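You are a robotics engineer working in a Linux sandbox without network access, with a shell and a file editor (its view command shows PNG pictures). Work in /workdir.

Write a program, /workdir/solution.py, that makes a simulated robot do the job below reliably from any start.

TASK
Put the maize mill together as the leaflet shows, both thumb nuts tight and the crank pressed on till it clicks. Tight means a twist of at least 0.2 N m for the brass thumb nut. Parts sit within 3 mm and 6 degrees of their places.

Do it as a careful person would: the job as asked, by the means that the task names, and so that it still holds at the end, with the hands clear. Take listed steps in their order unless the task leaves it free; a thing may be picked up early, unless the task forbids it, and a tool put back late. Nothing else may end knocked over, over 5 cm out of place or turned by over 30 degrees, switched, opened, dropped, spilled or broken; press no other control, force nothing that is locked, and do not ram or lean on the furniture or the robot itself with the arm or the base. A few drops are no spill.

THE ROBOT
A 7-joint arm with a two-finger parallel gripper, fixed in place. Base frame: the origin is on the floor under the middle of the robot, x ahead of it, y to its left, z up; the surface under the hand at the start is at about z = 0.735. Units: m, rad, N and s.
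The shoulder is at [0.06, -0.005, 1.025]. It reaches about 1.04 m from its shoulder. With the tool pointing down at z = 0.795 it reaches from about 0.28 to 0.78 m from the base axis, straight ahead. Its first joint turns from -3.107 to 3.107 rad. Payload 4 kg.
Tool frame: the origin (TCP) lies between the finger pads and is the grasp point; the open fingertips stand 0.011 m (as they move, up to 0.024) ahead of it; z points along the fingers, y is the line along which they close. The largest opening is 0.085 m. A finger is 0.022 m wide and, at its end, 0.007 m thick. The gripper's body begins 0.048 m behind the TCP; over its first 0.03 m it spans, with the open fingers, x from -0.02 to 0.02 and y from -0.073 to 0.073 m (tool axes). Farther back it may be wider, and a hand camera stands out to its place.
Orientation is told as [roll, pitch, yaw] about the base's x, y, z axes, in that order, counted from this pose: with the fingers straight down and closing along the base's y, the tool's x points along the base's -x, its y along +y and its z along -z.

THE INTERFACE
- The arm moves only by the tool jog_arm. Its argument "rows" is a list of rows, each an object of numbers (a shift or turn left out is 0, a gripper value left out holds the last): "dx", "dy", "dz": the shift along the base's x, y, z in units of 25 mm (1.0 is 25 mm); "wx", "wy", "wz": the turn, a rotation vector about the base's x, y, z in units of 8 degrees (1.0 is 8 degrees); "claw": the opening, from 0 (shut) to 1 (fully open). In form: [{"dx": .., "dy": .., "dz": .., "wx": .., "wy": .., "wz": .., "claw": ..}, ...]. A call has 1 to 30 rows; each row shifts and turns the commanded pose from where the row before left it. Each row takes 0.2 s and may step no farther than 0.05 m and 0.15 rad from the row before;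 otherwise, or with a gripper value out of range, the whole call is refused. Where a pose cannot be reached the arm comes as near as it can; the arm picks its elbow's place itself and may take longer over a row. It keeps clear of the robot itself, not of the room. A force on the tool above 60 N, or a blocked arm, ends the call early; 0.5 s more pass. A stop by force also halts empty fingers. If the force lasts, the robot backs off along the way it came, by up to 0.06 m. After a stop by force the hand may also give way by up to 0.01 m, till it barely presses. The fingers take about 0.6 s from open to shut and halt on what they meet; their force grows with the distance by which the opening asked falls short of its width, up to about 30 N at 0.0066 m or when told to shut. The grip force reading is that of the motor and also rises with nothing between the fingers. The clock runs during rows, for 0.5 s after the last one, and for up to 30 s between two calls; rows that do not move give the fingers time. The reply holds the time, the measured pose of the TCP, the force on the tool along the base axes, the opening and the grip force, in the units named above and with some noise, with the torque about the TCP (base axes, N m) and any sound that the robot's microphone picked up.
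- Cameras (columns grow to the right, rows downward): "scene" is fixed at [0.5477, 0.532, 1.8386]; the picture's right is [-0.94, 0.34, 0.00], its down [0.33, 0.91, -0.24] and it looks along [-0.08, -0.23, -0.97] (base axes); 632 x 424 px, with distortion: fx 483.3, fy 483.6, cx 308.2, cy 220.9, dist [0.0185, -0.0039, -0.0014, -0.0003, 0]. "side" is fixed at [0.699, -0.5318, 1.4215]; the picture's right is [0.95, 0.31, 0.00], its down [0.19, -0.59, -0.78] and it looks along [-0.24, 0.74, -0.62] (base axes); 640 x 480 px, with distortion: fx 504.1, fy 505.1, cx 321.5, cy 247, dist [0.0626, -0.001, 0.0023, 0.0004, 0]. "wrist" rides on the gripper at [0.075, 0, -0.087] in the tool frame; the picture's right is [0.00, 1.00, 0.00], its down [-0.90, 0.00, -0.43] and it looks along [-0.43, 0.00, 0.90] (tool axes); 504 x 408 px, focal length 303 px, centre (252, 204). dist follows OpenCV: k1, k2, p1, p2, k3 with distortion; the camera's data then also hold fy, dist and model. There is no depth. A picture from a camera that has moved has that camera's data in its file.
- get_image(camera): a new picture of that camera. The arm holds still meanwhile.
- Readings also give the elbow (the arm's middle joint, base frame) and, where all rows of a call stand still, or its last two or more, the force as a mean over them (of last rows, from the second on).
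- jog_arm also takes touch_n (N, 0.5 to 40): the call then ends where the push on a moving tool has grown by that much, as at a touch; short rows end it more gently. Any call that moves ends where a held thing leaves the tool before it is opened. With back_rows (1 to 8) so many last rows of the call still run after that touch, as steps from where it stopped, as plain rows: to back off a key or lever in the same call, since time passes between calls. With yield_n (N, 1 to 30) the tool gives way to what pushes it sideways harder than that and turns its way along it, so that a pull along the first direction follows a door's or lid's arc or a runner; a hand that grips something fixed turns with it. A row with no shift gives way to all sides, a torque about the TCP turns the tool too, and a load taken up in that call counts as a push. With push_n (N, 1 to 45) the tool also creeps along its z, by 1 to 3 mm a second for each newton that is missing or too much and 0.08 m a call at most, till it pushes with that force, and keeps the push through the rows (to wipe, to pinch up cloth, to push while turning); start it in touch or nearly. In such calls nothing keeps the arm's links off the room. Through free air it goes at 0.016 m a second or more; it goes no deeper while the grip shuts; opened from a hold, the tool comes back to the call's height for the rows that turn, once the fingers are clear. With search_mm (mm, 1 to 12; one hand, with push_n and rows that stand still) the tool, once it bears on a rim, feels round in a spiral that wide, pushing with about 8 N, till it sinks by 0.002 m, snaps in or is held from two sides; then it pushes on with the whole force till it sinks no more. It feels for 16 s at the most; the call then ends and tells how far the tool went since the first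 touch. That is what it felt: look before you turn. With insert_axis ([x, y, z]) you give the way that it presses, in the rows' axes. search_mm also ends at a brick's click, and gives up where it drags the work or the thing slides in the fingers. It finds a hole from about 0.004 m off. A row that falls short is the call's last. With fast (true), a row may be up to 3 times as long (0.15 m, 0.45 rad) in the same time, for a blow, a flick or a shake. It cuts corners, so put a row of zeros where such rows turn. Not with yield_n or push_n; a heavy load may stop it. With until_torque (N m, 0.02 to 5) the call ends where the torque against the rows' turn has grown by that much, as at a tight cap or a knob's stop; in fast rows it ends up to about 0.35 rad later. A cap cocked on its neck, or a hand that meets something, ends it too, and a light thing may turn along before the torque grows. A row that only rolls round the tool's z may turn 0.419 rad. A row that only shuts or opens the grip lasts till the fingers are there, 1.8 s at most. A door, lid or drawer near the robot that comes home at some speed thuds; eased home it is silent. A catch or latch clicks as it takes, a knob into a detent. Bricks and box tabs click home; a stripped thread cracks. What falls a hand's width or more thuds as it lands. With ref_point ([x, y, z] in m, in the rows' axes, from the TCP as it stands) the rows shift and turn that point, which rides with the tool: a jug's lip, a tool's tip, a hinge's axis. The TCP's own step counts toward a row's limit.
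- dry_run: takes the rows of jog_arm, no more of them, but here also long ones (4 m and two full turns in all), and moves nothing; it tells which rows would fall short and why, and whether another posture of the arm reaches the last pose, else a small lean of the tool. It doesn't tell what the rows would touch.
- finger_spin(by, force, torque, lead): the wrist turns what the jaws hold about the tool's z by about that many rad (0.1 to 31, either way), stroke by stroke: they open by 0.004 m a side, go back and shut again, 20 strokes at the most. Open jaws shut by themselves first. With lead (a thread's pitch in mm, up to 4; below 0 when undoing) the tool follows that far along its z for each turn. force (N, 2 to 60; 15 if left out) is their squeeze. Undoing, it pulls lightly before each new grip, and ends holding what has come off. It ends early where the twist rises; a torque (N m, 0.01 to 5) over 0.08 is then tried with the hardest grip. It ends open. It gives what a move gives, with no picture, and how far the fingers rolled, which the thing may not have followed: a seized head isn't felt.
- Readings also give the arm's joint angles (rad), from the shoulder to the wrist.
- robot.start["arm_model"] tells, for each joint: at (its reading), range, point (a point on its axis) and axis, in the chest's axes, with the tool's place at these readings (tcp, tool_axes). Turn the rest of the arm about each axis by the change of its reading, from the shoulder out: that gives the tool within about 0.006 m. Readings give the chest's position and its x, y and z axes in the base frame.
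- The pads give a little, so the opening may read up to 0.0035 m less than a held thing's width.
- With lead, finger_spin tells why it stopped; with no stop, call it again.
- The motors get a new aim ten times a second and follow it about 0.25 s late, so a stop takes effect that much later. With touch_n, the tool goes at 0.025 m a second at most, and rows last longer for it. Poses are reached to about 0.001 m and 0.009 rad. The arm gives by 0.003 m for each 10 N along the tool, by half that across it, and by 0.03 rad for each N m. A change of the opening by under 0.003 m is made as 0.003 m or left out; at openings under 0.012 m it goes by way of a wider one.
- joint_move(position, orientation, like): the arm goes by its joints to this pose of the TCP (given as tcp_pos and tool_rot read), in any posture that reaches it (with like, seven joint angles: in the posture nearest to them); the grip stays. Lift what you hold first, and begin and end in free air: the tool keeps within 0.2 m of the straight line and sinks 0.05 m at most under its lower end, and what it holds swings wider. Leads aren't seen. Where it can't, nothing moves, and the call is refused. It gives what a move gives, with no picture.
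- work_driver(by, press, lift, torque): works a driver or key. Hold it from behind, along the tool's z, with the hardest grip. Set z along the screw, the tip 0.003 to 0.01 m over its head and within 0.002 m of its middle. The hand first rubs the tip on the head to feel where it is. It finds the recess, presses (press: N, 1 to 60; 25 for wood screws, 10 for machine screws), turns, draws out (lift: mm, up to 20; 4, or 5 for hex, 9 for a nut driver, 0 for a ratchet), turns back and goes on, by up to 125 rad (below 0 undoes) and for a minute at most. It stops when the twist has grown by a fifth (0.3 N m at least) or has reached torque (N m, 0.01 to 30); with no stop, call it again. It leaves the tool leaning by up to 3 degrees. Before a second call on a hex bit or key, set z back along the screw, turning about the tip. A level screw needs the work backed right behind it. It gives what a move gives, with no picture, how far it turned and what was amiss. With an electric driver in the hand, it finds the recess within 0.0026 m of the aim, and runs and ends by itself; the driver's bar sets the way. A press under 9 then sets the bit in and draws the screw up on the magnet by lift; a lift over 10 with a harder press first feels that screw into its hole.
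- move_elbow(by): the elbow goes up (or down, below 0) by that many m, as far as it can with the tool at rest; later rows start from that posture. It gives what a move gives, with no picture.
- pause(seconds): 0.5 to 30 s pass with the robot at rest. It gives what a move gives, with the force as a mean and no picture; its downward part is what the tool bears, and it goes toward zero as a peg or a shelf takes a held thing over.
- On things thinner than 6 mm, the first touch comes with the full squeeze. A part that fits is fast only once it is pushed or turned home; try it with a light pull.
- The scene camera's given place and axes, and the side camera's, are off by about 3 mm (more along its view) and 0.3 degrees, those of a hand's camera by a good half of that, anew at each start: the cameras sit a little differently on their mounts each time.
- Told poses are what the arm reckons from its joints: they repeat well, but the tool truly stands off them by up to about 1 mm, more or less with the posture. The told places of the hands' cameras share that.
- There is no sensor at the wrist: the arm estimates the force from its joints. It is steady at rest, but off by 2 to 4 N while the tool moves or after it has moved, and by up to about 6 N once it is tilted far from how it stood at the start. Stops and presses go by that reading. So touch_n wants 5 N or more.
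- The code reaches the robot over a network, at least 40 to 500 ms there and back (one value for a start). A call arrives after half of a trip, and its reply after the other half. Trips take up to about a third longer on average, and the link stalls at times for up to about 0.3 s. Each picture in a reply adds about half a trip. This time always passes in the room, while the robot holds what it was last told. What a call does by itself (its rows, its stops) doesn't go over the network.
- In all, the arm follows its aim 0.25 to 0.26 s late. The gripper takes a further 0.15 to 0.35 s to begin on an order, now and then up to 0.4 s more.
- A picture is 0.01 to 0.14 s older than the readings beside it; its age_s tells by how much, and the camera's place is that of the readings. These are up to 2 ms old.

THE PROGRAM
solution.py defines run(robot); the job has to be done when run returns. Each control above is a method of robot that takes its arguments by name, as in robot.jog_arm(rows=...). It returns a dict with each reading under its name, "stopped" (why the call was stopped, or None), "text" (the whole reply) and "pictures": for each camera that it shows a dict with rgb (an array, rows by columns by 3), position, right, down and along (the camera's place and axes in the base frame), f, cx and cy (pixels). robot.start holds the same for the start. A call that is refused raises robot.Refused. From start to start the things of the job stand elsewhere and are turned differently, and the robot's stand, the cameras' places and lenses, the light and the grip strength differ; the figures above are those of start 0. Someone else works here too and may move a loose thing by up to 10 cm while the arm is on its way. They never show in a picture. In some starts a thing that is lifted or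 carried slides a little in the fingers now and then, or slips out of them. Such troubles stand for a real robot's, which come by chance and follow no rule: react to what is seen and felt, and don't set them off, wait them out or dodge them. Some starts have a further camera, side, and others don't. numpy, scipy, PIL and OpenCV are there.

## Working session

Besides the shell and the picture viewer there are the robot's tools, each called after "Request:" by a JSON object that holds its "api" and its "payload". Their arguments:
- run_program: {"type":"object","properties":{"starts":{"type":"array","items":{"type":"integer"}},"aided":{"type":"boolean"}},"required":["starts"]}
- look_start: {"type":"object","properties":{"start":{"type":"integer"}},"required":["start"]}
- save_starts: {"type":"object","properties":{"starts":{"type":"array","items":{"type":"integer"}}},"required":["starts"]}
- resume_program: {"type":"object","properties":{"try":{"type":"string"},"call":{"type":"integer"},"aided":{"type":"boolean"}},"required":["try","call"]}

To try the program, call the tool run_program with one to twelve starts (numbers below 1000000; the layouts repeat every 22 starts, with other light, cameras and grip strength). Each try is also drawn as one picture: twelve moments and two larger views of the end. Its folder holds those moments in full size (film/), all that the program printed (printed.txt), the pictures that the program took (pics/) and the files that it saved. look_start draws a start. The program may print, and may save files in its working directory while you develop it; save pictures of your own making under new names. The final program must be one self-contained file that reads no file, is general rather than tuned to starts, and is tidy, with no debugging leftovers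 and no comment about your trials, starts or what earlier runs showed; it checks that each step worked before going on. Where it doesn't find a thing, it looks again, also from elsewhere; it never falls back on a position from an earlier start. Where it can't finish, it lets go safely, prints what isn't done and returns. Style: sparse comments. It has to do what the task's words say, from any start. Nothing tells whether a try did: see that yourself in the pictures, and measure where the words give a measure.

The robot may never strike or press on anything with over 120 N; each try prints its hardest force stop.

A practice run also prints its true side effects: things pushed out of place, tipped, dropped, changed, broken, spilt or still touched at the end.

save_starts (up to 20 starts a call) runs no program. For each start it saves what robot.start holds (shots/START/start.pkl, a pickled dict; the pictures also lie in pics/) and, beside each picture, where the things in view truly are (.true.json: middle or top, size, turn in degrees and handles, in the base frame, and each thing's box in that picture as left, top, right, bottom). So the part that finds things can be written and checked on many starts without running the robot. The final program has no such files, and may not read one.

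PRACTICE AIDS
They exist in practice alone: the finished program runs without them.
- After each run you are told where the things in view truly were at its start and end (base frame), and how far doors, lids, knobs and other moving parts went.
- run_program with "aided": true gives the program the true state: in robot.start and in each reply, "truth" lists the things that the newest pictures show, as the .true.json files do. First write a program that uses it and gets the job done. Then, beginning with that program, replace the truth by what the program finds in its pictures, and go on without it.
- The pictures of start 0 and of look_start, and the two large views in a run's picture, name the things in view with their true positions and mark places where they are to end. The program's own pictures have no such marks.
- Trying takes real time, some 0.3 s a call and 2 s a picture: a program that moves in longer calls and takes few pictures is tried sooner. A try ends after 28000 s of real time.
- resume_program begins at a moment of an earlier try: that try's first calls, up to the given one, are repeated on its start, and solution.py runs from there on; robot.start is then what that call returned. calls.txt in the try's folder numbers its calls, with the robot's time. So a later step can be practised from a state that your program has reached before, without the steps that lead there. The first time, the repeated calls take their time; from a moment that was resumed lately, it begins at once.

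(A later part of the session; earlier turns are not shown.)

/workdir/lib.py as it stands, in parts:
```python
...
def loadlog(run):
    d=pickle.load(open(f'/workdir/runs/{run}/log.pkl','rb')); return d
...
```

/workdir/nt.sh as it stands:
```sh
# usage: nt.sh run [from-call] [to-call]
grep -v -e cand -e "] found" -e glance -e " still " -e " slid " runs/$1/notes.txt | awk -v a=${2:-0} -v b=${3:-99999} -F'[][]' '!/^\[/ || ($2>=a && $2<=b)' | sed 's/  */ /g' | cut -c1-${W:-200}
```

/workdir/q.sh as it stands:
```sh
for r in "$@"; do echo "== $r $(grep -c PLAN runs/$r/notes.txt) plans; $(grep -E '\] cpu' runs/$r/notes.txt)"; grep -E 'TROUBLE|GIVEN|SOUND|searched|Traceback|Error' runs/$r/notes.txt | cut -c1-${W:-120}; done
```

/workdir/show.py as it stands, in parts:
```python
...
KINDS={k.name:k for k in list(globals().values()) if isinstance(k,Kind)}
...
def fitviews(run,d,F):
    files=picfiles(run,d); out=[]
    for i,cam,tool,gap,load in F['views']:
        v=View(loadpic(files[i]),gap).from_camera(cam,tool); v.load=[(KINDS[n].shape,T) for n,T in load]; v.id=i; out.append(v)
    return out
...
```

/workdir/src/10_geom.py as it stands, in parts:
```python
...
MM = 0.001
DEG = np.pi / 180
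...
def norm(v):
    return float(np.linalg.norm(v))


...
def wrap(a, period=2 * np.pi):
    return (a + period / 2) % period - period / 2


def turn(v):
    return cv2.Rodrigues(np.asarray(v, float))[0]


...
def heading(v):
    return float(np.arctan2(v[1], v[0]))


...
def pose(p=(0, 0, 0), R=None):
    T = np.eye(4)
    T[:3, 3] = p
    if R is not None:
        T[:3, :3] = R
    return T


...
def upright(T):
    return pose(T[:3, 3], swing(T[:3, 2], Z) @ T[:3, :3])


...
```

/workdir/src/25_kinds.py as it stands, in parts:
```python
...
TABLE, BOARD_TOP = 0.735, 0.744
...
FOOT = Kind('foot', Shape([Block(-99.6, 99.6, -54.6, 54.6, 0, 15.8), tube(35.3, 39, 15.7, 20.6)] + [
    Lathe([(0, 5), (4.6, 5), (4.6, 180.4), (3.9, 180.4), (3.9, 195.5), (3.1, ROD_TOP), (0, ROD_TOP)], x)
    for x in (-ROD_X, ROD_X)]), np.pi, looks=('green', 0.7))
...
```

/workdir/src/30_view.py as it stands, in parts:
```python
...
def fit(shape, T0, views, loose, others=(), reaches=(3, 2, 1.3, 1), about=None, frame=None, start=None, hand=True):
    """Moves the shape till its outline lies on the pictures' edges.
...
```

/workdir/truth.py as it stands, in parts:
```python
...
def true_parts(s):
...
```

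```bash
cd /workdir && W=260 sh nt.sh 013_start61 660 770
```

```text
[665] #241 mill foot 0.63 [0.66 0.6 0.64] 861 moved [ 0.79 -0.09 -0.18 -0.03 -0.06 0.07]
[665] #242 seat nut 0.66 [0.6 0.76 0.72] 235 moved [-0.4 0.49 -0.09 0.99 0.01 0. ]
[665] SEATED nut 0.66 [-0.37 0.51 -0.09] [ 0.98 -0.06 0. ]
[666] STEP 12 clock 1153.40 cpu 98.42
[666] PLAN nut 1 True 6.80 lean 0.03 from [ 0.51 -0.03 0.75] 0.03 to [0.65 0.12 0.92] 0.00
[671] #243 measure nut 0.70 [0.79 0.69] 184 moved [ 0.47 0.06 -0.06 0.01 0.02 0.4 ]
[676] settled 2 [-0.12 -0.51 -0.31] [ 5.06 -0.21 4. ]
[677] #244 measure nut 0.71 [0.78 0.69 0.74] 276 moved [ 0.07 0.06 -0.14 0.01 -0.01 0.1 ]
[682] settled 3 [ 0.53 -0.84 0.28] [0. 0. 0.]
[683] gripped nut 28.90 27.20 30.60 [ 0.74 -1.82 0.71]
[685] #247 hold nut 0.55 [0.62] 90 moved [ 0. -0.25 0. 0.02 0. -0. ]
[690] #248 mill foot 0.66 [0.58 0.75] 742 moved [-0.89 0.41 0.03 0.02 0.05 0.01]
[692] #251 hold nut 0.62 [0.65 0.64 0.64] 270 moved [ 0.09 -0.08 -0.04 -0. 0.01 0. ]
[694] #254 hold nut 0.60 [0.64 0.63] 180 moved [ 0.02 0.02 -0.04 -0.02 0.01 0. ]
[694] #255 mill foot 0.69 [0.65 0.72 0.71 0.7 ] 1500 moved [-1.71 -0.29 -0.24 0. 0.02 0.06]
[695] settled 1 [ 0.41 0.13 -0.4 ] [-0.38 4.82 4.9 ]
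[696] sink 193.00 True 196.21 [3.1 0.2 6. ] [-0.05 -0.05 0.05] 28.90
[697] sink 195.00 True 195.71 [3.4 0.6 4.3] [-0.21 0.15 0.04] 28.90
[698] halted stopped in row 9: the force on the tool changed by [4.1 1.3 3.3] [ 0.38 0.77 0.43 1.03 -0.3 1.39 0.05] [ 2.16 1.65 20.71]
[698] sink 173.00 False 188.81 [4.1 1.3 3.3] [-0.18 0. 0.15] 28.60
[699] finger_spin {'by': 31, 'force': 15, 'torque': 0.3, 'lead': 1.25} [ 0.03 -1.26 1.89] 43.20 ['ft_torque: [0.01, 0.01, 0.17]', 'grasp_force: 0.0', 'fingers rolled: 15.708', 'strokes: 6']
[700] finger_spin {'by': 31, 'force': 15, 'torque': 0.3, 'lead': 1.25} [ 0.13 -1.63 1.93] 41.10 ['ft_torque: [-0.06, 0.08, -0.03]', 'grasp_force: 0.0', 'fingers rolled: 12.392', 'strokes: 5']
[701] finger_spin {'by': 31, 'force': 15, 'torque': 0.3, 'lead': 1.25} [-0.25 -1.8 2.86] 41.10 ['ft_torque: [0.16, -0.09, -0.05]', 'grasp_force: 0.2', 'fingers rolled: 10.35', 'strokes: 6', 'stopped: the twist at the wrist rose to the torque asked for']
[711] #256 mill foot 0.67 [0.66 0.69 0.69] 1314 moved [-0.28 0.17 -0.04 -0.01 -0.03 -0.22]
[711] #257 seat nut 0.70 [0.71 0.77 0.71] 254 moved [ 2.94 0.02 0.77 -0.49 -0.96 -0.02]
[711] SEATED nut 0.70 [-2.94 0.17 0.77] [ 0.55 0.93 -0.02]
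[711] TROUBLE the nut does not sit at its place
[719] #258 mill foot 0.69 [0.68 0.67 0.72] 1349 moved [ 0.15 -0.07 -0.19 -0.01 0.01 0.16]
[719] #259 seat nut 0.73 [0.75 0.8 0.73] 249 moved [ 1.83 0.07 -0.36 -0.02 0.16 -0.01]
[719] SEATED nut 0.73 [-1.83 0.05 -0.36] [ 0.01 -0.16 -0.01]
[719] PLAN nut 1 True 6.22 lean 0.16 from [0.65 0.12 0.93] 0.16 to [0.65 0.12 0.92] 0.00
[724] #260 measure nut 0.63 [0.78 0.82] 170 moved [ 0.75 -0.74 0.63 -2.92 -1.03 0.13]
[727] settled 0 [ 0.3 -0.33 0.04] [-0.34 -3.03 -2.49]
[728] #261 measure nut 0.62 [0.78 0.81 0.72] 256 moved [ 0.14 -0.06 0.02 -0.24 -0.54 0.15]
[733] settled 3 [-0.24 -0.06 -0.97] [0. 0. 0.]
[734] gripped nut 27.90 27.20 30.80 [0.73 0.27 2.59]
[735] finger_spin {'by': -31, 'force': 30, 'torque': 0.8999999999999999, 'lead': -1.25} [-0.2 -1.45 2. ] 42.20 ['ft_torque: [0.09, 0.06, -0.11]', 'grasp_force: 0.1', 'fingers rolled: -15.533', 'strokes: 6']
[736] finger_spin {'by': -31, 'force': 30, 'torque': 0.8999999999999999, 'lead': -1.25} [-0.1 0.61 2.42] 41.10 ['ft_torque: [-0.18, -0.03, 0.3]', 'grasp_force: 0.0', 'fingers rolled: -12.566', 'strokes: 5']
[737] finger_spin {'by': -31, 'force': 30, 'torque': 0.8999999999999999, 'lead': -1.25} [-0.19 -1.59 2.33] 41.10 ['ft_torque: [0.12, -0.07, 0.19]', 'grasp_force: 0.1', 'fingers rolled: -12.566', 'strokes: 5']
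[738] finger_spin {'by': -31, 'force': 30, 'torque': 0.8999999999999999, 'lead': -1.25} [ 0.28 -1.22 2.13] 40.80 ['ft_torque: [0.19, 0.05, 0.22]', 'grasp_force: 0.1', 'fingers rolled: -3.543', 'strokes: 4', 'stopped: it turns too hard, or the strokes slip, at 
[739] finger_spin {'by': -31, 'force': 30, 'torque': 0.8999999999999999, 'lead': -1.25} [-0.11 0.21 2.07] 43.90 ['ft_torque: [-0.23, -0.03, 0.17]', 'grasp_force: 0.0', 'fingers rolled: -5.637', 'strokes: 5', 'stopped: it turns too hard, or the strokes slip, at
[740] finger_spin {'by': -31, 'force': 30, 'torque': 0.8999999999999999, 'lead': -1.25} [ 0.37 -0.07 2.63] 0.00 ['ft_torque: [-0.09, -0.04, 0.13]', 'grasp_force: 24.8', 'fingers rolled: -1.257', 'strokes: 2', 'stopped: the grip shut on nothing']
[740] TROUBLE the nut does not come off
[749] #262 mill foot 0.64 [0.52 0.74 0.64] 512 moved [ 3.14 0.08 0.04 0.01 -0.03 -0.1 ]
[749] #263 seat nut 0.65 [0.66 0.69 0.69] 273 moved [-0.81 0.02 7.79 0.37 -0.07 -0.01]
[749] SEATED nut 0.65 [-0.81 0.08 7.79] [ 0.37 -0.09 -0.01]
[749] PLAN nut 1 True 5.78 lean 0.38 from [0.65 0.12 0.94] 0.38 to [0.65 0.12 0.92] 0.00
[755] #264 measure nut 0.65 [0.83 0.79] 182 moved [-0.33 0.35 -0.93 0.03 0.1 -0.05]
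[759] settled 1 [ 0.05 -0.14 -0.42] [-0.08 0.04 1.95]
[760] #265 measure nut 0.62 [0.83 0.78 0.7 ] 273 moved [ 0.01 -0.07 0.3 -0.14 0.12 0.48]
[761] settled 0 [-0.13 0.1 0.44] [0. 0. 0.]
[762] gripped nut 26.90 27.20 30.80 [-0.18 -0.75 2.7 ]
[763] finger_spin {'by': -31, 'force': 30, 'torque': 0.8999999999999999, 'lead': -1.25} [ 0.29 -0.24 3.23] 40.80 ['ft_torque: [-0.13, -0.1, 0.17]', 'grasp_force: 0.1', 'fingers rolled: -4.451', 'strokes: 4', 'stopped: it turns too hard, or the strokes slip, at
[764] finger_spin {'by': -31, 'force': 30, 'torque': 0.8999999999999999, 'lead': -1.25} [-0.13 -1.52 1.99] 43.20 ['ft_torque: [0.15, -0.02, 0.07]', 'grasp_force: 0.2', 'fingers rolled: -10.647', 'strokes: 4']
[765] finger_spin {'by': -31, 'force': 30, 'torque': 0.8999999999999999, 'lead': -1.25} [-0.98 -0.32 1.75] 41.10 ['ft_torque: [-0.12, -0.2, 0.14]', 'grasp_force: 0.0', 'fingers rolled: -9.425', 'strokes: 4']
[766] finger_spin {'by': -31, 'force': 30, 'torque': 0.8999999999999999, 'lead': -1.25} [ 0.45 -0.78 1.82] 40.50 ['ft_torque: [-0.04, 0.2, 0.12]', 'grasp_force: 0.1', 'fingers rolled: -12.566', 'strokes: 5']
[767] finger_spin {'by': -31, 'force': 30, 'torque': 0.8999999999999999, 'lead': -1.25} [ 0.22 -0.28 1.95] 40.80 ['ft_torque: [-0.1, 0.19, 0.02]', 'grasp_force: 0.0', 'fingers rolled: -12.566', 'strokes: 5']
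[768] finger_spin {'by': -31, 'force': 30, 'torque': 0.8999999999999999, 'lead': -1.25} [ 0.34 -1.12 2.25] 0.00 ['ft_torque: [0.07, 0.02, 0.01]', 'grasp_force: 19.7', 'fingers rolled: -5.603', 'strokes: 3', 'stopped: the grip shut on nothing']
[768] TROUBLE the nut does not come off
```

```bash
cd /workdir && cat show.py && grep -E "still|slid|SLID| hold" runs/013_start57/notes.txt | awk -F'[][]' '$2>=248 && $2<=280' | cut -c1-170 && python show.py 013_start57 80 84 87 92 97 102
```

```text
from lib import *
KINDS={k.name:k for k in list(globals().values()) if isinstance(k,Kind)}
def picfiles(run,d):
    fs=sorted(glob.glob(f'/workdir/runs/{run}/pics/*_wrist.png'),key=lambda f:int(f.split('/')[-1].split('_')[0]))
    ids=[i for i,(n,k,r) in enumerate(d['log']) if n=='get_image' and k['camera']=='wrist']
    return dict(zip(ids[::-1],fs[::-1]))
def fitviews(run,d,F):
    files=picfiles(run,d); out=[]
    for i,cam,tool,gap,load in F['views']:
        v=View(loadpic(files[i]),gap).from_camera(cam,tool); v.load=[(KINDS[n].shape,T) for n,T in load]; v.id=i; out.append(v)
    return out
def draw(v,shape,T,others,size=380,box=None,full=False):
    P,D=v.seen(shape,T,others); uv=v.project(put(T,P))
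    if full or not len(uv): box=(0,-48,504,456)
    if box is None:
        c=(uv.min(0)+uv.max(0))/2; h=(uv.max(0)-uv.min(0)).max()/2+15; box=(c[0]-h,c[1]-h,c[0]+h,c[1]+h)
    s=size/(box[2]-box[0]); M=np.array([[s,0,-box[0]*s],[0,s,-box[1]*s]],float)
    im=cv2.warpAffine((255*(v.rgb/255)**.7).astype('uint8'),M,(size,size),flags=cv2.INTER_CUBIC)
    for u in uv: cv2.circle(im,tuple(np.int32((u-box[:2])*s*16)),13,(255,0,255),-1,cv2.LINE_AA,4)
    return im
if __name__=='__main__':
    run=sys.argv[1]; d=loadlog(run); ims=[]
    for a in sys.argv[2:]:
        if a[0]=='p':
            i=int(a[1:]); files=picfiles(run,d); i=min(files,key=lambda j:abs(j-i))
            im=cv2.resize((255*(loadpic(files[i])['rgb']/255)**.7).astype('uint8'),(380,308),interpolation=cv2.INTER_AREA); cv2.putText(im,f'p{i}',(3,15),0,.5,(0,255,255),1); ims.append(im); continue
        n,_,w=a.rstrip('f').partition(':'); F=d['fits'][int(n)]; vs=fitviews(run,d,F)
        for v in ([vs[int(w)]] if w else vs):
            im=draw(v,KINDS[F['kind']].shape,F['T'],[(KINDS[k].shape,T) for k,T in F['others']],full=a.endswith('f'))
            cv2.putText(im,f"#{n} {F['label']} p{v.id}",(3,15),0,.5,(0,255,255),1); ims.append(im)
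    sheet(ims,'v/a.png',4)
[250]   #78 still spindle 0.52 [0.59] 73 moved [-0.2   0.2  -0.11 -0.07 -0.03 -0.11]
[250]   #79  slid spindle 0.53 [0.6] 75 moved [-0.83  0.25  0.8  -0.14 -0.18 -0.05]
[250]   #80 hold spindle 0.52 [0.59] 73 moved [-0.2   0.2  -0.11 -0.07 -0.03 -0.11]
[257]   #82 still spindle 0.43 [0.49] 73 moved [-0.07 -0.22 -0.03  0.05 -0.01  0.07]
[257]   #83  slid spindle 0.52 [0.57] 119 moved [14.3  -0.11  7.71  0.03  7.62 -0.03]
[257] SLID spindle 1 9.90
[257]   #84 hold spindle 0.52 [0.57] 119 moved [14.32 -0.13  7.71  0.03  7.62 -0.03]
[259]   #85 still spindle 0.26 [0.28] 119 moved [ 0.14  0.3   0.01 -0.09  0.04 -0.06]
[259]   #86  slid spindle 0.52 [0.59] 76 moved [-15.32  -0.11  -5.43   0.08  -7.35   0.09]
[259] SLID spindle 1 9.90
[259]   #87 hold spindle 0.53 [0.59] 76 moved [-15.34  -0.12  -5.43   0.1   -7.35   0.13]
[264]   #90 still spindle 0.33 [0.38] 76 moved [ 0.02 -0.1   0.12  0.01 -0.06  0.01]
[264]   #91  slid spindle 0.58 [0.65] 84 moved [ 3.11 -0.18  3.04  0.05  1.72 -0.02]
[264] SLID spindle 1 9.90
[264]   #92 hold spindle 0.58 [0.65] 84 moved [ 3.16 -0.18  3.05  0.05  1.73 -0.02]
[269]   #95 still spindle 0.45 [0.5] 84 moved [-0.08  0.11 -0.01 -0.03 -0.03 -0.04]
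[269]   #96  slid spindle 0.62 [0.69] 99 moved [ 4.49  0.61  1.73 -0.29  2.18 -0.02]
[269] SLID spindle 1 9.90
[269]   #97 hold spindle 0.63 [0.69] 98 moved [ 4.51  0.66  1.73 -0.31  2.18 -0.05]
[272]   #100 still spindle 0.49 [0.54] 97 moved [-0.04 -0.03 -0.01  0.02 -0.01  0.03]
[272]   #101  slid spindle 0.61 [0.66] 106 moved [ 0.67  0.19 13.21 -0.08  1.3  -0.  ]
[272] SLID spindle 1 9.90
[272]   #102 hold spindle 0.60 [0.66] 106 moved [ 0.68  0.21 13.22 -0.09  1.3  -0.01]
```

View /workdir/v/a.png

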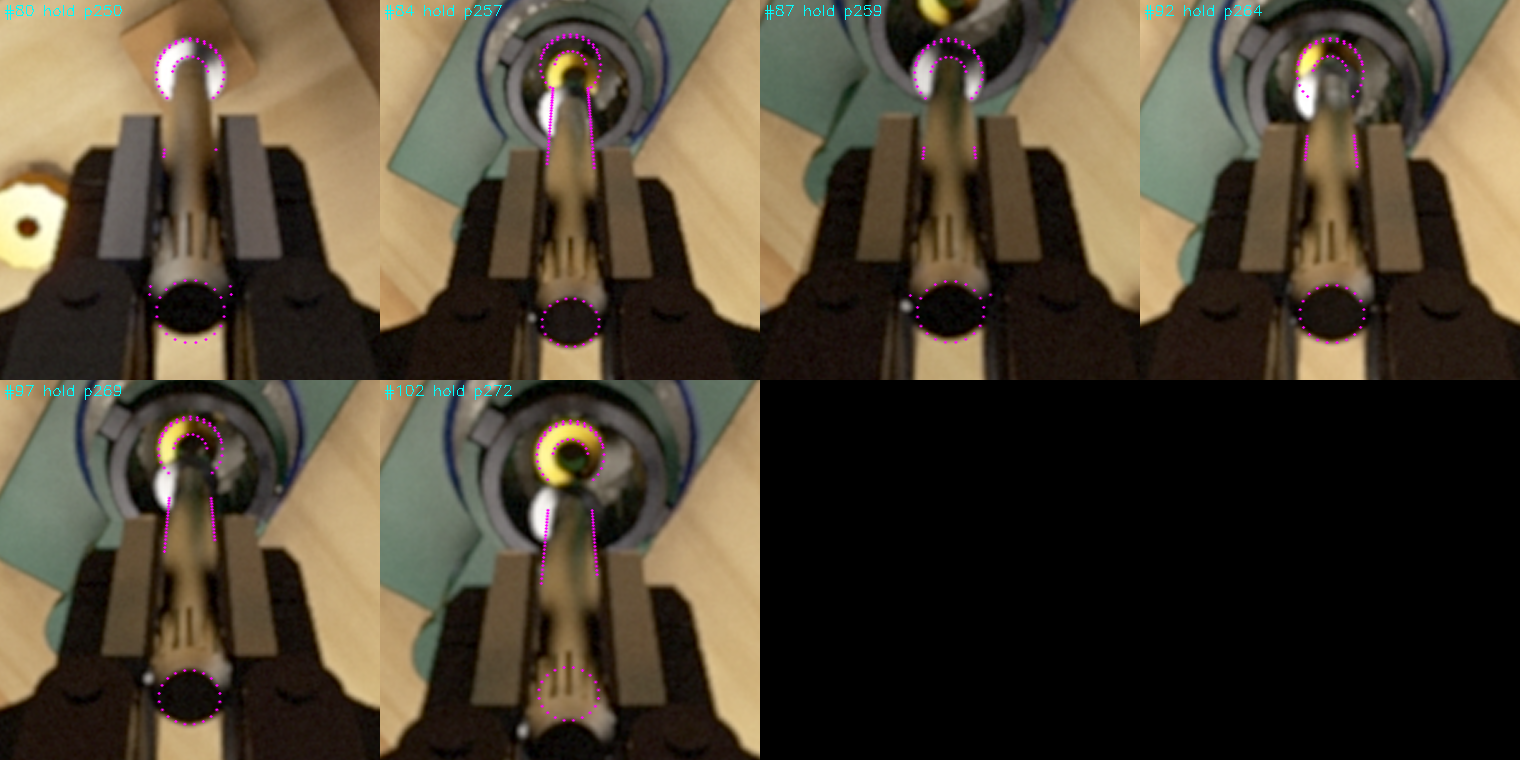

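```bash
cd /workdir && ls runs | tr '\n' ' '; echo; for r in runs/0{09,10,12,13}*; do grep -B2 -A1 SLID $r/notes.txt | grep -E ' still | hold ' | awk -v r=$(basename $r) '{ if ($3=="still") s=$0; else print r, s, "=>", $0}' | sed 's/  */ /g' | sed -E 's/moved \[[^]]*\] =>/=>/' | cut -c1-190; done
```

```text
003_start0 004_start0 004_start22 005_start0 005_start1 005_start10 005_start11 005_start2 005_start3 005_start4 005_start5 005_start6 005_start7 005_start8 005_start9 006_start0 006_start5 007_start0 007_start10 008_start0 008_start1 008_start10 008_start5 009_start10 010_start44 010_start45 010_start46 010_start47 010_start48 010_start49 010_start50 010_start51 010_start52 010_start53 010_start54 010_start55 011_start12 011_start13 011_start14 011_start15 011_start16 011_start17 011_start18 011_start19 011_start20 011_start21 011_start24 011_start25 012_start56 012_start68 013_start57 013_start58 013_start59 013_start61 013_start62 013_start64 013_start65 013_start66 013_start73 013_start75 013_start78 013_start90 
009_start10 [379] #4 still long pillar 0.39 [0.43] 108 => [379] #6 hold long pillar 0.73 [0.79] 120 moved [-0.39 0.85 13.18 -0.55 -0.14 -0.01]
009_start10 [646] #89 still crank 0.47 [0.51] 118 => [646] #91 hold crank 0.57 [0.62] 119 moved [-1. 0.13 -0.77 0.07 -1.59 -0.58]
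009_start10 [669] #102 still crank 0.52 [0.57] 112 => [669] #104 hold crank 0.63 [0.69] 118 moved [-0.99 -0.03 1.84 -0.03 1.27 -0.7 ]
010_start45 [578] #214 still crank 0.32 [0.36] 81 => [578] #216 hold crank 0.60 [0.67] 80 moved [-0.48 0.51 -1.42 -0.59 2.5 -0.1 ]
010_start45 [603] #227 still crank 0.45 [0.48] 159 => [603] #229 hold crank 0.57 [0.61] 162 moved [-2.26 -0.11 2.36 0.04 -4.88 0.64]
010_start47 [408] #155 still long pillar 0.46 [0.53] 65 => [408] #157 hold long pillar 0.55 [0.61] 89 moved [ 7.1 -0.4 0.86 0.09 4.92 -0.13]
010_start47 [410] #158 still long pillar 0.46 [0.52] 90 => [410] #160 hold long pillar 0.57 [0.66] 65 moved [-6.88 0.62 -1.42 -0.2 -5.28 0. ]
010_start47 [557] #206 still nut 0.13 [0.15] 66 => [557] #208 hold nut 0.64 [0.73] 74 moved [ 2.89 -0.08 1.7 0.05 5.06 -0.08]
010_start47 [625] #230 still crank 0.49 [0.53] 118 => [625] #232 hold crank 0.60 [0.65] 118 moved [-0.49 0.58 -0.11 0.12 -0.93 -0.78]
010_start47 [651] #243 still crank 0.46 [0.49] 156 => [651] #245 hold crank 0.60 [0.64] 159 moved [-1.32 -0.13 2.22 0.12 -3.71 0.65]
010_start49 [606] #229 still crank 0.45 [0.49] 122 => [606] #231 hold crank 0.63 [0.68] 127 moved [-1.37 0.02 1.29 0.06 -5.93 0.27]
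010_start50 [395] #134 still cone 0.42 [0.45] 152 => [395] #136 hold cone 0.65 [0.68 0.66 0.67] 462 moved [-0.05 -0. 3.01 -0.03 -2.14 0.02]
010_start50 [525] #187 still long pillar 0.58 [0.63] 106 => [525] #189 hold long pillar 0.68 [0.74] 106 moved [ 0.33 0.24 1.01 -0.12 -0.09 0. ]
010_start51 [75] #20 still short pillar 0.34 [0.38] 85 => [75] #22 hold short pillar 0.73 [0.8] 106 moved [12.48 0.38 13.27 -0.24 -1.06 0.14]
010_start54 [648] #238 still crank 0.48 [0.52] 131 => [648] #240 hold crank 0.57 [0.61] 124 moved [-1.01 0.05 1.55 -0.01 -0.67 -1.17]
012_start68 [114] #32 still short pillar 0.51 [0.6] 57 => [114] #34 hold short pillar 0.63 [0.73] 58 moved [ 0.76 -0.03 0.38 0. 0.13 0.06]
012_start68 [359] #130 still spindle 0.42 [0.48] 71 => [359] #132 hold spindle 0.62 [0.68 0.64 0.62] 210 moved [-0.95 -0.08 2.88 0.01 0.13 0.13]
013_start57 [257] #82 still spindle 0.43 [0.49] 73 => [257] #84 hold spindle 0.52 [0.57] 119 moved [14.32 -0.13 7.71 0.03 7.62 -0.03]
013_start57 [259] #85 still spindle 0.26 [0.28] 119 => [259] #87 hold spindle 0.53 [0.59] 76 moved [-15.34 -0.12 -5.43 0.1 -7.35 0.13]
013_start57 [264] #90 still spindle 0.33 [0.38] 76 => [264] #92 hold spindle 0.58 [0.65] 84 moved [ 3.16 -0.18 3.05 0.05 1.73 -0.02]
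013_start57 [269] #95 still spindle 0.45 [0.5] 84 => [269] #97 hold spindle 0.63 [0.69] 98 moved [ 4.51 0.66 1.73 -0.31 2.18 -0.05]
013_start57 [272] #100 still spindle 0.49 [0.54] 97 => [272] #102 hold spindle 0.60 [0.66] 106 moved [ 0.68 0.21 13.22 -0.09 1.3 -0.01]
013_start58 [224] #83 still chamber 0.42 [0.43] 542 => [224] #85 hold chamber 0.60 [0.61] 551 moved [-0.66 0.01 0.17 0.04 -4.41 -0.28]
013_start58 [648] #247 still hopper 0.44 [0.45] 394 => [648] #249 hold hopper 0.54 [0.56] 363 moved [-0.57 0.25 -1.99 0.71 -0.37 -0.05]
013_start58 [655] #251 still hopper 0.44 [0.45] 360 => [655] #253 hold hopper 0.57 [0.58 0.55 0.59] 1089 moved [ 2.44 0.23 0.88 0.06 2.14 -0.59]
013_start59 [609] #201 still crank 0.59 [0.61] 266 => [609] #203 hold crank 0.68 [0.7] 263 moved [ 0.75 0.04 0.47 0.63 -1.66 0.28]
013_start59 [634] #212 still crank 0.47 [0.49] 199 => [634] #214 hold crank 0.66 [0.69] 195 moved [ 0.35 0.1 0.55 -0.61 3.5 0.08]
013_start61 [566] #204 still long pillar 0.47 [0.54] 64 => [566] #206 hold long pillar 0.62 [0.67 0.64 0.64] 192 moved [ 0.78 0.13 -1.56 -0.13 -0.5 -0.12]
013_start64 [79] #17 still short pillar 0.62 [0.7] 86 => [79] #19 hold short pillar 0.75 [0.83] 94 moved [ 6.75 -0.02 6.21 0.01 0.07 -0.02]
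013_start64 [672] #229 still crank 0.60 [0.64] 165 => [672] #231 hold crank 0.71 [0.75] 160 moved [ 1.54 0.36 -1.38 -0.87 -0.14 -0.27]
013_start65 [216] #66 still ring 0.19 [0.2] 213 => [216] #68 hold ring 0.61 [0.67 0.61 0.58] 642 moved [-0.59 0.08 6.85 0.01 -1.55 0.54]
013_start65 [889] #299 still crank 0.52 [0.55] 162 => [889] #301 hold crank 0.65 [0.69] 150 moved [ 0.31 0.56 0.3 -0.99 0.06 0.25]
013_start65 [977] #313 still crank 0.48 [0.51] 163 => [977] #315 hold crank 0.64 [0.68] 151 moved [ 0.4 0.67 0.13 -1.05 0.32 -0.32]
013_start65 [1018] #320 still crank 0.49 [0.52] 163 => [1018] #322 hold crank 0.62 [0.66] 152 moved [ 0.49 0.62 0.27 -1.01 0.11 -0.28]
013_start66 [279] #96 still spindle 0.33 [0.38] 75 => [279] #98 hold spindle 0.60 [0.69] 70 moved [-2.79 0.48 10.32 -0.2 -0.12 -0.04]
013_start66 [617] #219 still nut 0.10 [0.12] 74 => [617] #221 hold nut 0.64 [0.64 0.66 0.7 ] 216 moved [ 0.68 0.03 2.42 0.02 1.22 -0. ]
013_start73 [218] #66 still ring 0.52 [0.55] 208 => [218] #68 hold ring 0.74 [0.78] 210 moved [-0.11 -0.08 2.88 0.11 0.44 0.01]
013_start73 [497] #166 still cone 0.41 [0.44] 134 => [497] #168 hold cone 0.50 [0.53] 134 moved [ 0.97 -0.15 1.36 -0.12 -2.51 -0.47]
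013_start73 [858] #303 still crank 0.22 [0.23] 261 => [858] #305 hold crank 0.54 [0.56] 271 moved [ 4.96 1.98 6.83 -0.6 -3.79 4.36]
013_start75 [279] #93 still spindle 0.59 [0.72] 46 => [279] #95 hold spindle 0.68 [0.84] 43 moved [ 0.39 0.18 -2.59 -0.07 -0.54 -0.1 ]
013_start75 [552] #197 still nut 0.52 [0.58] 90 => [552] #199 hold nut 0.62 [0.69] 90 moved [ 1.98 -0.19 -2.16 0.04 3.36 -0.01]
013_start78 [737] #246 still crank 0.54 [0.58] 123 => [737] #248 hold crank 0.62 [0.67] 117 moved [-0.22 -0.1 0.36 0.06 -3.42 -0.42]
013_start90 [172] #57 still short pillar 0.60 [0.69] 63 => [172] #59 hold short pillar 0.69 [0.8] 62 moved [ 0.91 -0.82 -1. 0.48 0.04 -0.7 ]
013_start90 [309] #113 still ring 0.44 [0.46] 229 => [309] #115 hold ring 0.66 [0.67 0.68 0.65] 690 moved [-0.29 0.22 3.35 -0.26 -1.47 0.33]
013_start90 [725] #270 still crank 0.61 [0.66] 117 => [725] #272 hold crank 0.71 [0.78] 114 moved [-0.72 -0.1 0.99 0.02 -4.92 0.33]
```

```bash
cd /workdir && python show.py 013_start61 248:0f 248:1f 255:2f 255:3f 256:0f 256:1f 256:2f 262:1f
```

```text
(no output)
```

View /workdir/v/a.png

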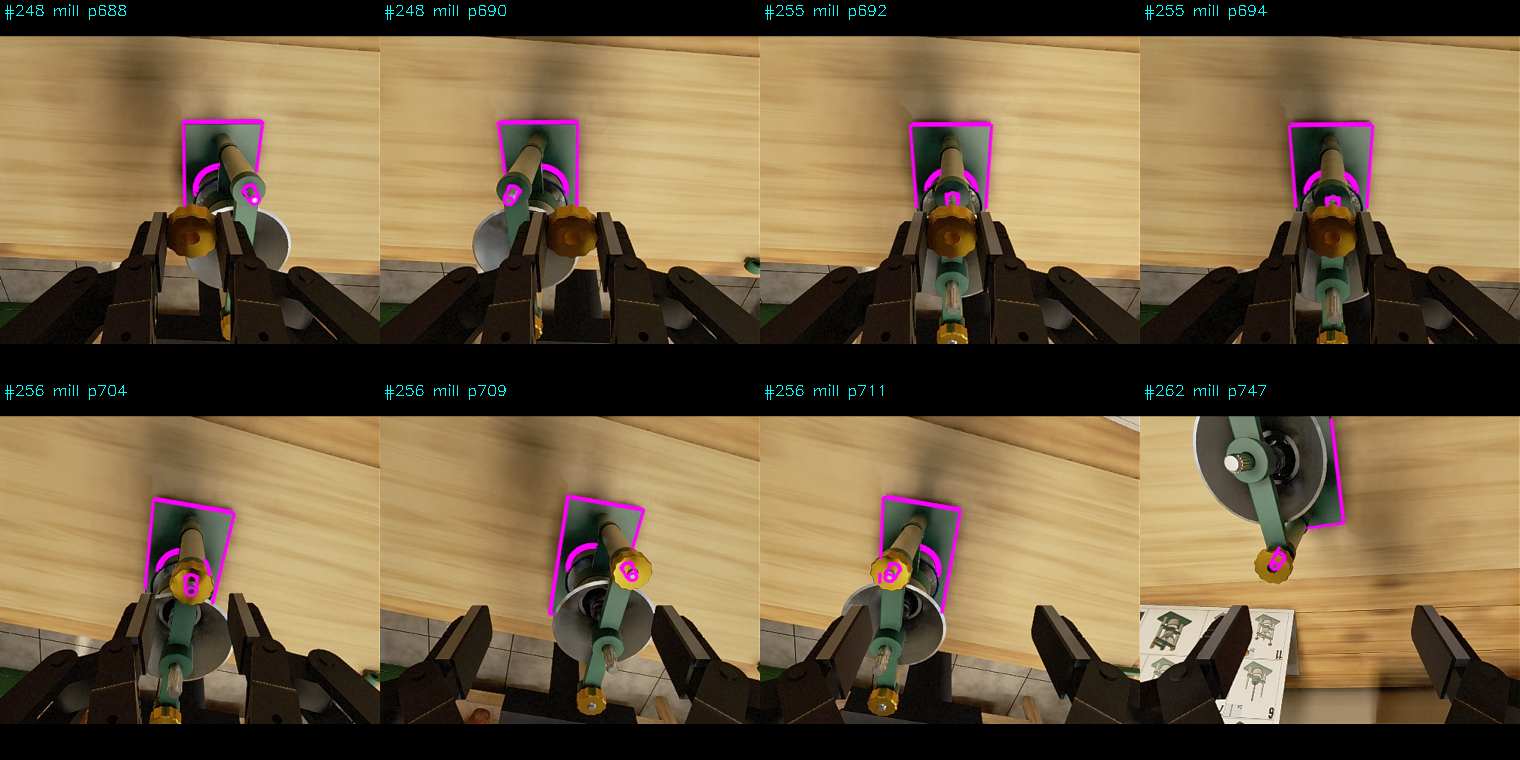

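```bash
cd /workdir && cat truth.py lib.py st.py | head -120; ls runs/013_start61 | head; ls shots | tr '\n' ' '
```

```text
from lib import *
from summ import things
def true_board(s):
    t=things(s%22)+(things(s%22+22) if s%22<18 else []); sp=[x for x in t if 'spindle' in x['name']]
    b=[x for x in t if 'board' in x['name']]
    b=b[0] if b else dict(yaw=sp[0]['yaw'],centre=np.array(sp[0]['centre'])-turn(Z*sp[0]['yaw']*DEG)@[.385,.125,0])
    return pose([*b['centre'][:2],.744],turn(Z*b['yaw']*DEG))
NAMES={'mill foot':FOOT,'enamel meal cup':CUP,'mill chamber':CHAMBER,'grinding ring':RING,'mill spindle':SPINDLE,'grinding cone':CONE,'mill hopper':HOPPER,'mill bridge':BRIDGE,'short mill pillar':SHORT,'long mill pillar':LONG,'mill crank':CRANK,'brass thumb nut':NUT}
def true_parts(s):
    out={}
    for x in things(s%22)+(things(s%22+22) if s%22<18 else []):
        if x['name'] in NAMES: out[x['name'],tuple(np.round(x['centre'],2))]=x
    res=[]
    for x in out.values():
        if not any(k is NAMES[x['name']] and norm(c-x['centre'])<.005 for k,c,_ in res): res.append((NAMES[x['name']],np.array(x['centre']),x))
    return res
import glob,json,pickle,sys,time
from PIL import Image
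for _f in sorted(glob.glob('/workdir/src/[0-7]*.py')): exec(compile(open(_f).read(),_f,'exec'))
def note(*a): pass
np.set_printoptions(precision=4,suppress=True,linewidth=160)
def loadpic(path):
    p=json.load(open(path[:-4]+'.json')); p['rgb']=np.array(Image.open(path).convert('RGB')); return p
def overlay(view,items,box=None,scale=4,g=0.7,hand=True,size=None):
    pts=[]
    for sh,T in items:
        P,D=view.seen(sh,T,[i for i in items if i[1] is not T],hand); pts.append(view.project(put(T,P)))
    uv=np.vstack(pts)
    if box is None:
        if not len(uv): uv=np.array([[0,0],view.size])
        c=(uv.min(0)+uv.max(0))/2; h=(uv.max(0)-uv.min(0)).max()/2+10; box=(c[0]-h,c[1]-h,c[0]+h,c[1]+h)
    if size: scale=size/(box[2]-box[0])
    M=np.array([[scale,0,-box[0]*scale],[0,scale,-box[1]*scale]],float)
    im=cv2.warpAffine((255*(view.rgb/255)**g).astype('uint8'),M,(int(round((box[2]-box[0])*scale)),int(round((box[3]-box[1])*scale))),flags=cv2.INTER_CUBIC)
    for u in uv: cv2.circle(im,tuple(np.int32((u-box[:2])*scale*16)),16,(255,0,255),-1,cv2.LINE_AA,4)
    return im
def sheet(ims,out,cols=4):
    w=max(i.shape[1] for i in ims);h=max(i.shape[0] for i in ims)
    W=np.zeros((h*((len(ims)+cols-1)//cols),w*cols,3),'uint8')
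    for i,im in enumerate(ims): W[h*(i//cols):h*(i//cols)+im.shape[0],w*(i%cols):w*(i%cols)+im.shape[1]]=im
    Image.fromarray(W).save(out)
def loadlog(run):
    d=pickle.load(open(f'/workdir/runs/{run}/log.pkl','rb')); return d
def campose(p): return pose(p['position'],Rotation.from_matrix(np.array([p[k] for k in ('right','down','along')]).T).as_matrix())
def pv(T): return np.r_[T[:3,3]/MM,turn_of(T[:3,:3])*1000].round(1)
def fk(start,q):
    m=start['arm_model']; chest=pose(start['chest position'],np.array(start['chest axes']).T)
    T=np.eye(4)
    for p,a,ang in zip(put(chest,m['point']),unit(np.array(m['axis'])@chest[:3,:3].T),np.array(q)-m['at']):
        R=turn(a*ang); T=T@pose(p-R@p,R)
    return T@chest@pose(m['tcp'],np.array(m['tool_axes']).T)
def runviews(run,upto=None,calibrate=True):
    fs=sorted(glob.glob(f'/workdir/runs/{run}/pics/*_wrist.png'))[1:upto]
    vs=[View(loadpic(f),FULL_GAP) for f in fs]
    vs=[v.from_camera(v.camera,v.camera@inv(MOUNT)) for v in vs]
    if calibrate:
        a=Arm.__new__(Arm); vs=a.calibrate(vs)
    return vs
def runscene(run): return View(loadpic(f'/workdir/runs/{run}/pics/000_scene.png'))
from lib import *
KINDS={k.name:k for k in list(globals().values()) if isinstance(k,Kind)}
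def jobat(run,step):
    d=loadlog(run); st=d['states'][step]
    j=Job.__new__(Job); j.world=World(Reach(d['log'][0][2]),st['board'],np.eye(4)); j.world.fixed=st['fixed']; j.load=None
    for n,T,f in st['things']:
        t=Thing(KINDS[n],T); t.fitted=f; j.world.things.append(t)
    return j
def desc(j,t):
    m=t.middle; b=put(inv(j.world.board),m); r=m-j.world.reach.shoulder
    return f"{t.kind.name:13s} mid {m.round(3)} board uv {(b[:2]*1000).round()} r {np.hypot(*r[:2]):.3f} tilt {tilt(t.T)/DEG:.0f} zaxis-vs-radial {wrap(heading(t.T[:3,2])-heading(r))/DEG:.0f} xaxis-vs-radial {wrap(heading(t.T[:3,0])-heading(r))/DEG:.0f}"
def topview(j,size=420,c=None,half=0.55):
    w=j.world; im=np.full((size,size,3),255,'uint8'); c=w.board[:2,3] if c is None else c[:2]
    def px(P): return np.int32((np.c_[-(P[:,1]-c[1]),-(P[:,0]-c[0])]/half+1)*size/2)
    for P,col in [(w.fixed,(150,150,150))]+[(t.skin,(200,0,0) if not t.fitted else (0,0,200)) for t in w.things]:
        for u in px(P): cv2.circle(im,tuple(u),0,col,-1)
    cv2.line(im,tuple(px(np.array([[*c,0]]))[0]),tuple(px(w.reach.shoulder[None])[0]),(0,200,0))
    return im
if __name__=='__main__':
    ims=[]
    for a in sys.argv[1:]:
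        run,step=a.split(':'); j=jobat('010_start'+run if run.isdigit() else run,int(step)); kind=ORDER[int(step)][0]
        for t in j.world.things:
            if t.kind is kind and not t.fitted: print(a,desc(j,t)); ims.append(topview(j,380,t.middle,.2)); cv2.putText(ims[-1],a,(3,15),0,.5,(0,0,0),1)
    print(j.world.reach.near,j.world.reach.far,j.world.reach.hand,j.world.reach.limit)
    sheet(ims,'v/a.png',4)
calls.txt
film
film.png
log.pkl
notes.txt
pics
printed.txt
solution.py
0 1 10 11 12 13 14 15 16 17 18 19 2 20 21 22 23 24 25 26 27 28 29 3 30 31 32 33 34 35 36 37 38 39 4 5 6 7 8 9 
```

```bash
cd /workdir && cat > t_foot.py <<'E'
from truth import *
import re
for run in sorted(glob.glob('runs/01[023]*')):
    run=run[5:]; s=int(run.split('start')[1]); d=loadlog(run)
    ft=[(c,x) for k,c,x in true_parts(s) if k is FOOT]
    if not ft: print(run,'no truth'); continue
    c,x=ft[0]; Tt=pose([*c[:2],BOARD_TOP],turn(Z*x['yaw']*DEG))
    E=[]
    for i,F in enumerate(d['fits']):
        if F['label']=='mill' and F['kind']=='foot':
            o=inv(Tt)@F['T']; E.append([*o[:3,3]/MM,wrap(heading(o[:3,0]),np.pi)/DEG,i])
    E=np.array(E); m=np.median(E[:,:4],0); dev=np.linalg.norm(E[:,:2]-m[:2],axis=1)
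    print(run,len(E),'med',m.round(1),'sd',E[:,:4].std(0).round(2),'>1.5:',[(int(E[i,4]),*(E[i,:2]-m[:2]).round(1).tolist()) for i in np.nonzero(dev>1.5)[0]][:6])
E
python t_foot.py
```

```text
010_start44 26 med [-1.4 -0.8 -0.   0.4] sd [0.38 0.33 0.26 0.09] >1.5: [(209, 1.5, -0.2)]
010_start45 28 med [-0.4 -0.2  0.1  0. ] sd [0.5  0.22 0.19 0.08] >1.5: [(209, 1.8, -0.1), (210, 1.8, 0.0)]
010_start46 2 med [ 0.7 -0.1 -0.4 -0.3] sd [0.   0.01 0.05 0.04] >1.5: []
010_start47 29 med [ 0.1 -1.1 -0.1 -0.2] sd [0.52 0.46 0.26 0.08] >1.5: [(198, -1.6, -0.6)]
010_start48 4 med [ 1.6  1.4 -0.2 -0.3] sd [0.36 0.3  0.27 0.05] >1.5: []
010_start49 28 med [ 0.8 -0.2  0.1  0.5] sd [0.7  0.38 0.28 0.07] >1.5: [(146, -2.1, -0.5), (162, 1.7, 0.3), (209, 1.5, 0.4)]
010_start50 25 med [ 0.8 -0.6 -0.2  0.1] sd [0.37 0.39 0.25 0.09] >1.5: []
010_start51 26 med [ 0.1  0.5  0.1 -0.4] sd [0.62 0.41 0.24 0.07] >1.5: [(146, 1.6, -0.4), (217, 1.5, -0.5), (247, -1.3, 0.8)]
010_start52 26 med [ 1.2 -0.8  0.6 -0.5] sd [1.1  0.6  0.39 0.16] >1.5: [(45, -1.7, -0.3), (61, -1.5, -0.3), (123, 0.4, 1.7), (125, 0.4, 1.8), (140, -1.9, -0.3), (158, 2.4, 0.1)]
010_start53 6 med [ 0.   0.2 -0.   0. ] sd [0.59 0.09 0.17 0.13] >1.5: []
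010_start54 28 med [ 0.7  1.2  0.  -0.1] sd [0.44 0.26 0.27 0.08] >1.5: [(193, 1.6, -0.4)]
010_start55 26 med [ 0.8  0.6 -0.1  0.3] sd [0.63 0.3  0.26 0.09] >1.5: [(145, 1.6, -0.6), (146, 1.8, -0.5), (193, 1.9, -0.6)]
012_start56 30 med [ 0.2 -1.  -0.1  0.5] sd [0.19 0.39 0.29 0.1 ] >1.5: []
012_start68 30 med [-1.2  0.3  0.1 -0. ] sd [0.22 0.2  0.31 0.12] >1.5: []
013_start57 21 med [-0.6 -0.2 -0.8 -0.5] sd [0.18 0.22 0.3  0.06] >1.5: []
013_start58 41 med [ 2.3 -0.1  0.5 -0.3] sd [0.87 0.41 0.54 0.15] >1.5: [(34, -1.6, 0.3), (41, -1.8, 0.4), (281, 1.6, -0.2), (288, 1.6, -0.4), (386, -1.6, 0.3)]
013_start59 41 med [ 1.   0.2 -0.4 -0.2] sd [0.5  0.36 0.31 0.06] >1.5: [(181, -2.0, 0.4)]
013_start61 44 med [-0.4  1.1  0.2 -0.2] sd [0.68 0.35 0.31 0.11] >1.5: [(255, -2.1, -0.1), (256, -2.4, 0.0), (258, -2.2, -0.0)]
013_start62 41 med [-0.7  0.  -0.   0. ] sd [0.4  0.32 0.42 0.1 ] >1.5: [(207, 1.7, 0.1)]
013_start64 41 med [ 0.4 -0.7  0.4 -0.1] sd [0.87 0.51 0.26 0.08] >1.5: [(165, 1.5, 0.1), (225, -2.5, 0.7)]
013_start65 43 med [ 0.3 -0.8  0.4  0.4] sd [0.64 0.37 0.31 0.19] >1.5: [(185, 1.6, 0.3), (284, 2.0, 0.3), (323, 1.9, 1.3)]
013_start66 41 med [-0.  -1.   0.2  0.3] sd [0.54 0.21 0.32 0.09] >1.5: [(181, 1.6, 0.1), (218, 1.9, 0.2), (225, 1.7, 0.1)]
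013_start73 41 med [-0.3  0.1  0.3 -0.4] sd [0.56 0.31 0.26 0.07] >1.5: [(243, -1.5, 0.5), (298, -1.9, 0.6), (299, -1.9, 0.6)]
013_start75 41 med [ 0.7  0.8 -0.4  0.1] sd [0.53 0.31 0.34 0.08] >1.5: []
013_start78 41 med [ 1.2 -0.3  0.2  0.6] sd [0.69 0.38 0.25 0.1 ] >1.5: [(155, 1.7, 0.2), (202, -1.8, -0.7), (220, 1.7, 0.3), (227, 1.8, 0.4)]
013_start90 41 med [-0.4  0.2  0.2 -0.1] sd [0.39 0.28 0.33 0.1 ] >1.5: [(243, 1.7, 0.3)]
```

```bash
cd /workdir && cat > t_foot2.py <<'E'
from truth import *
from show import fitviews,KINDS
import functools, show
show.picfiles=functools.lru_cache(None)(lambda run,d=None,_p=show.picfiles: _p(run,loadlog(run))); _pf=show.picfiles; show.picfiles=lambda run,d:_pf(run)
tot=[]
for run in sys.argv[1:]:
    s=int(run.split('start')[1]); d=loadlog(run)
    c,x=[(c,x) for k,c,x in true_parts(s) if k is FOOT][0]; Tt=pose([*c[:2],BOARD_TOP],turn(Z*x['yaw']*DEG))
    def err(T): o=inv(Tt)@T; return [*o[:3,3]/MM,wrap(heading(o[:3,0]),np.pi)/DEG]
    rows=[]; hist=[]
    for i,F in enumerate(d['fits']):
        if F['label']=='mill' and F['kind']=='foot':
            vs=fitviews(run,d,F); oth=[(KINDS[k].shape,T) for k,T in F['others']]
            T0=upright(F['T0'])
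            if hist: T0=pose(np.median([T[:3,3] for T in hist],0),T0[:3,:3])
            loose=[2,2,.4,.05,.05,1]
            a=fit(FOOT.shape,T0,vs,loose,oth,(4,3,2,1.3,1),about=0*X)
            b=fit(FOOT.shape,T0,vs,loose,oth,(1.3,1),about=0*X)
            c=fit(FOOT.shape,T0,vs,loose,oth,(1,),about=0*X)
            hist.append((a if a.score>b.score+.04 or len(hist)<2 else b).T)
            rows.append([err(F['T']),err(a.T),err(b.T),err(c.T),err(hist[-1]),[0,a.score,b.score,c.score]])
    R=np.array(rows); print(run,'sdx',R[:,:5,0].std(0).round(2),'sdy',R[:,:5,1].std(0).round(2),'max',np.abs(R[:,:5,0]-np.median(R[:,:5,0],0)).max(0).round(1),'sc',R[:,5,1:].mean(0).round(3),(R[:,5,1]-R[:,5,2]).max().round(2),flush=True)
E
(python t_foot2.py 013_start58 013_start61 013_start64 010_start52 > o1.txt &  python t_foot2.py 013_start65 013_start73 013_start78 010_start49 > o2.txt; wait); cat o1.txt o2.txt
```

```text
013_start58 sdx [0.87 0.85 0.81 0.72 0.81] sdy [0.41 0.46 0.43 0.32 0.43] max [1.8 1.7 1.8 1.7 1.8] sc [0.665 0.663 0.642] 0.02
013_start61 sdx [0.68 0.57 0.36 0.33 0.47] sdy [0.35 0.35 0.34 0.33 0.34] max [2.4 2.  0.8 0.7 2. ] sc [0.726 0.723 0.722] 0.04
013_start64 sdx [0.87 0.83 0.73 0.61 0.73] sdy [0.51 0.51 0.51 0.46 0.51] max [2.5 2.5 1.4 1.3 1.4] sc [0.739 0.736 0.724] 0.03
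010_start52 sdx [1.1  0.99 0.82 0.65 0.82] sdy [0.6  0.57 0.6  0.49 0.55] max [2.4 2.2 1.5 1.2 1.6] sc [0.737 0.729 0.704] 0.13
013_start65 sdx [0.64 0.54 0.34 0.23 0.34] sdy [0.37 0.31 0.29 0.28 0.29] max [2.  1.8 1.2 0.6 1.2] sc [0.673 0.672 0.669] 0.01
013_start73 sdx [0.56 0.42 0.18 0.15 0.34] sdy [0.31 0.32 0.32 0.31 0.32] max [1.9 1.8 0.4 0.4 1.9] sc [0.736 0.734 0.734] 0.05
013_start78 sdx [0.69 0.69 0.46 0.39 0.63] sdy [0.38 0.38 0.37 0.34 0.37] max [1.8 1.9 1.  1.  1.9] sc [0.711 0.706 0.702] 0.07
010_start49 sdx [0.7  0.49 0.36 0.27 0.44] sdy [0.38 0.38 0.38 0.37 0.38] max [2.1 1.7 0.9 0.6 1.7] sc [0.75  0.749 0.745] 0.04
```

```bash
cd /workdir && sh q.sh 013_start{58,59,62,64,65,66,73,75,78,90} | grep -v snap; echo; echo "last sinks w/o touch:"; for r in runs/01[023]*; do awk -v r=$r '/PLAN/{p=$3" "$4} /sink/{l=$0} /SEATED|finger_spin|pressed/{ if (l ~ /True/) print r, p, l; l=""}' $r/notes.txt; done | cut -c1-150
```

```text
== 013_start58 24 plans; [1067] cpu 184.96
[225]   searched 79.36
[294] TROUBLE the spindle slipped out of the fingers
[343] TROUBLE no spindle is to be seen
[390] TROUBLE no spindle is to be seen
[442] TROUBLE the spindle cannot be gripped
[770] TROUBLE the bridge slipped out of the fingers
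[911] TROUBLE the nut cannot be gripped
== 013_start59 16 plans; [682] cpu 91.06
== 013_start62 16 plans; [661] cpu 92.16
== 013_start64 17 plans; [721] cpu 89.99
[170] TROUBLE the chamber slipped out of the fingers
== 013_start65 27 plans; [1091] cpu 178.30
[418] SOUND ['heard: thud']
[418] TROUBLE the long pillar slipped out of the fingers
[460] TROUBLE the long pillar slipped out of the fingers
[625] TROUBLE the nut slipped out of the fingers
[664] SOUND ['heard: thud']
[664] TROUBLE the nut slipped out of the fingers
[894] TROUBLE the mill has moved
[938] TROUBLE the crank slipped out of the fingers
[979] TROUBLE the crank slipped out of the fingers
[1023] TROUBLE the mill has moved
== 013_start66 17 plans; [700] cpu 90.76
[122] TROUBLE the short pillar slipped out of the fingers
[443] TROUBLE the long pillar slipped out of the fingers
[623]   searched 189.67
== 013_start73 26 plans; [935] cpu 139.93
[297] SOUND ['heard: thud']
[297] TROUBLE the cone slipped out of the fingers
[336] TROUBLE the cone slipped out of the fingers
[382] TROUBLE the cone slipped out of the fingers
[446] TROUBLE the cone slipped out of the fingers
== 013_start75 16 plans; [646] cpu 91.92
[566]   searched 190.83
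== 013_start78 20 plans; [764] cpu 114.01
[182]   searched 78.99
[450] TROUBLE the bridge is not where it was
[662] TROUBLE the crank is not where it was
== 013_start90 19 plans; [751] cpu 109.18

last sinks w/o touch:
runs/013_start57 spindle 0 [276]   sink 71.00 True 71.61 [ 0.1  3.7 -0.1] [-0.15  0.34  0.  ] 9.90
```

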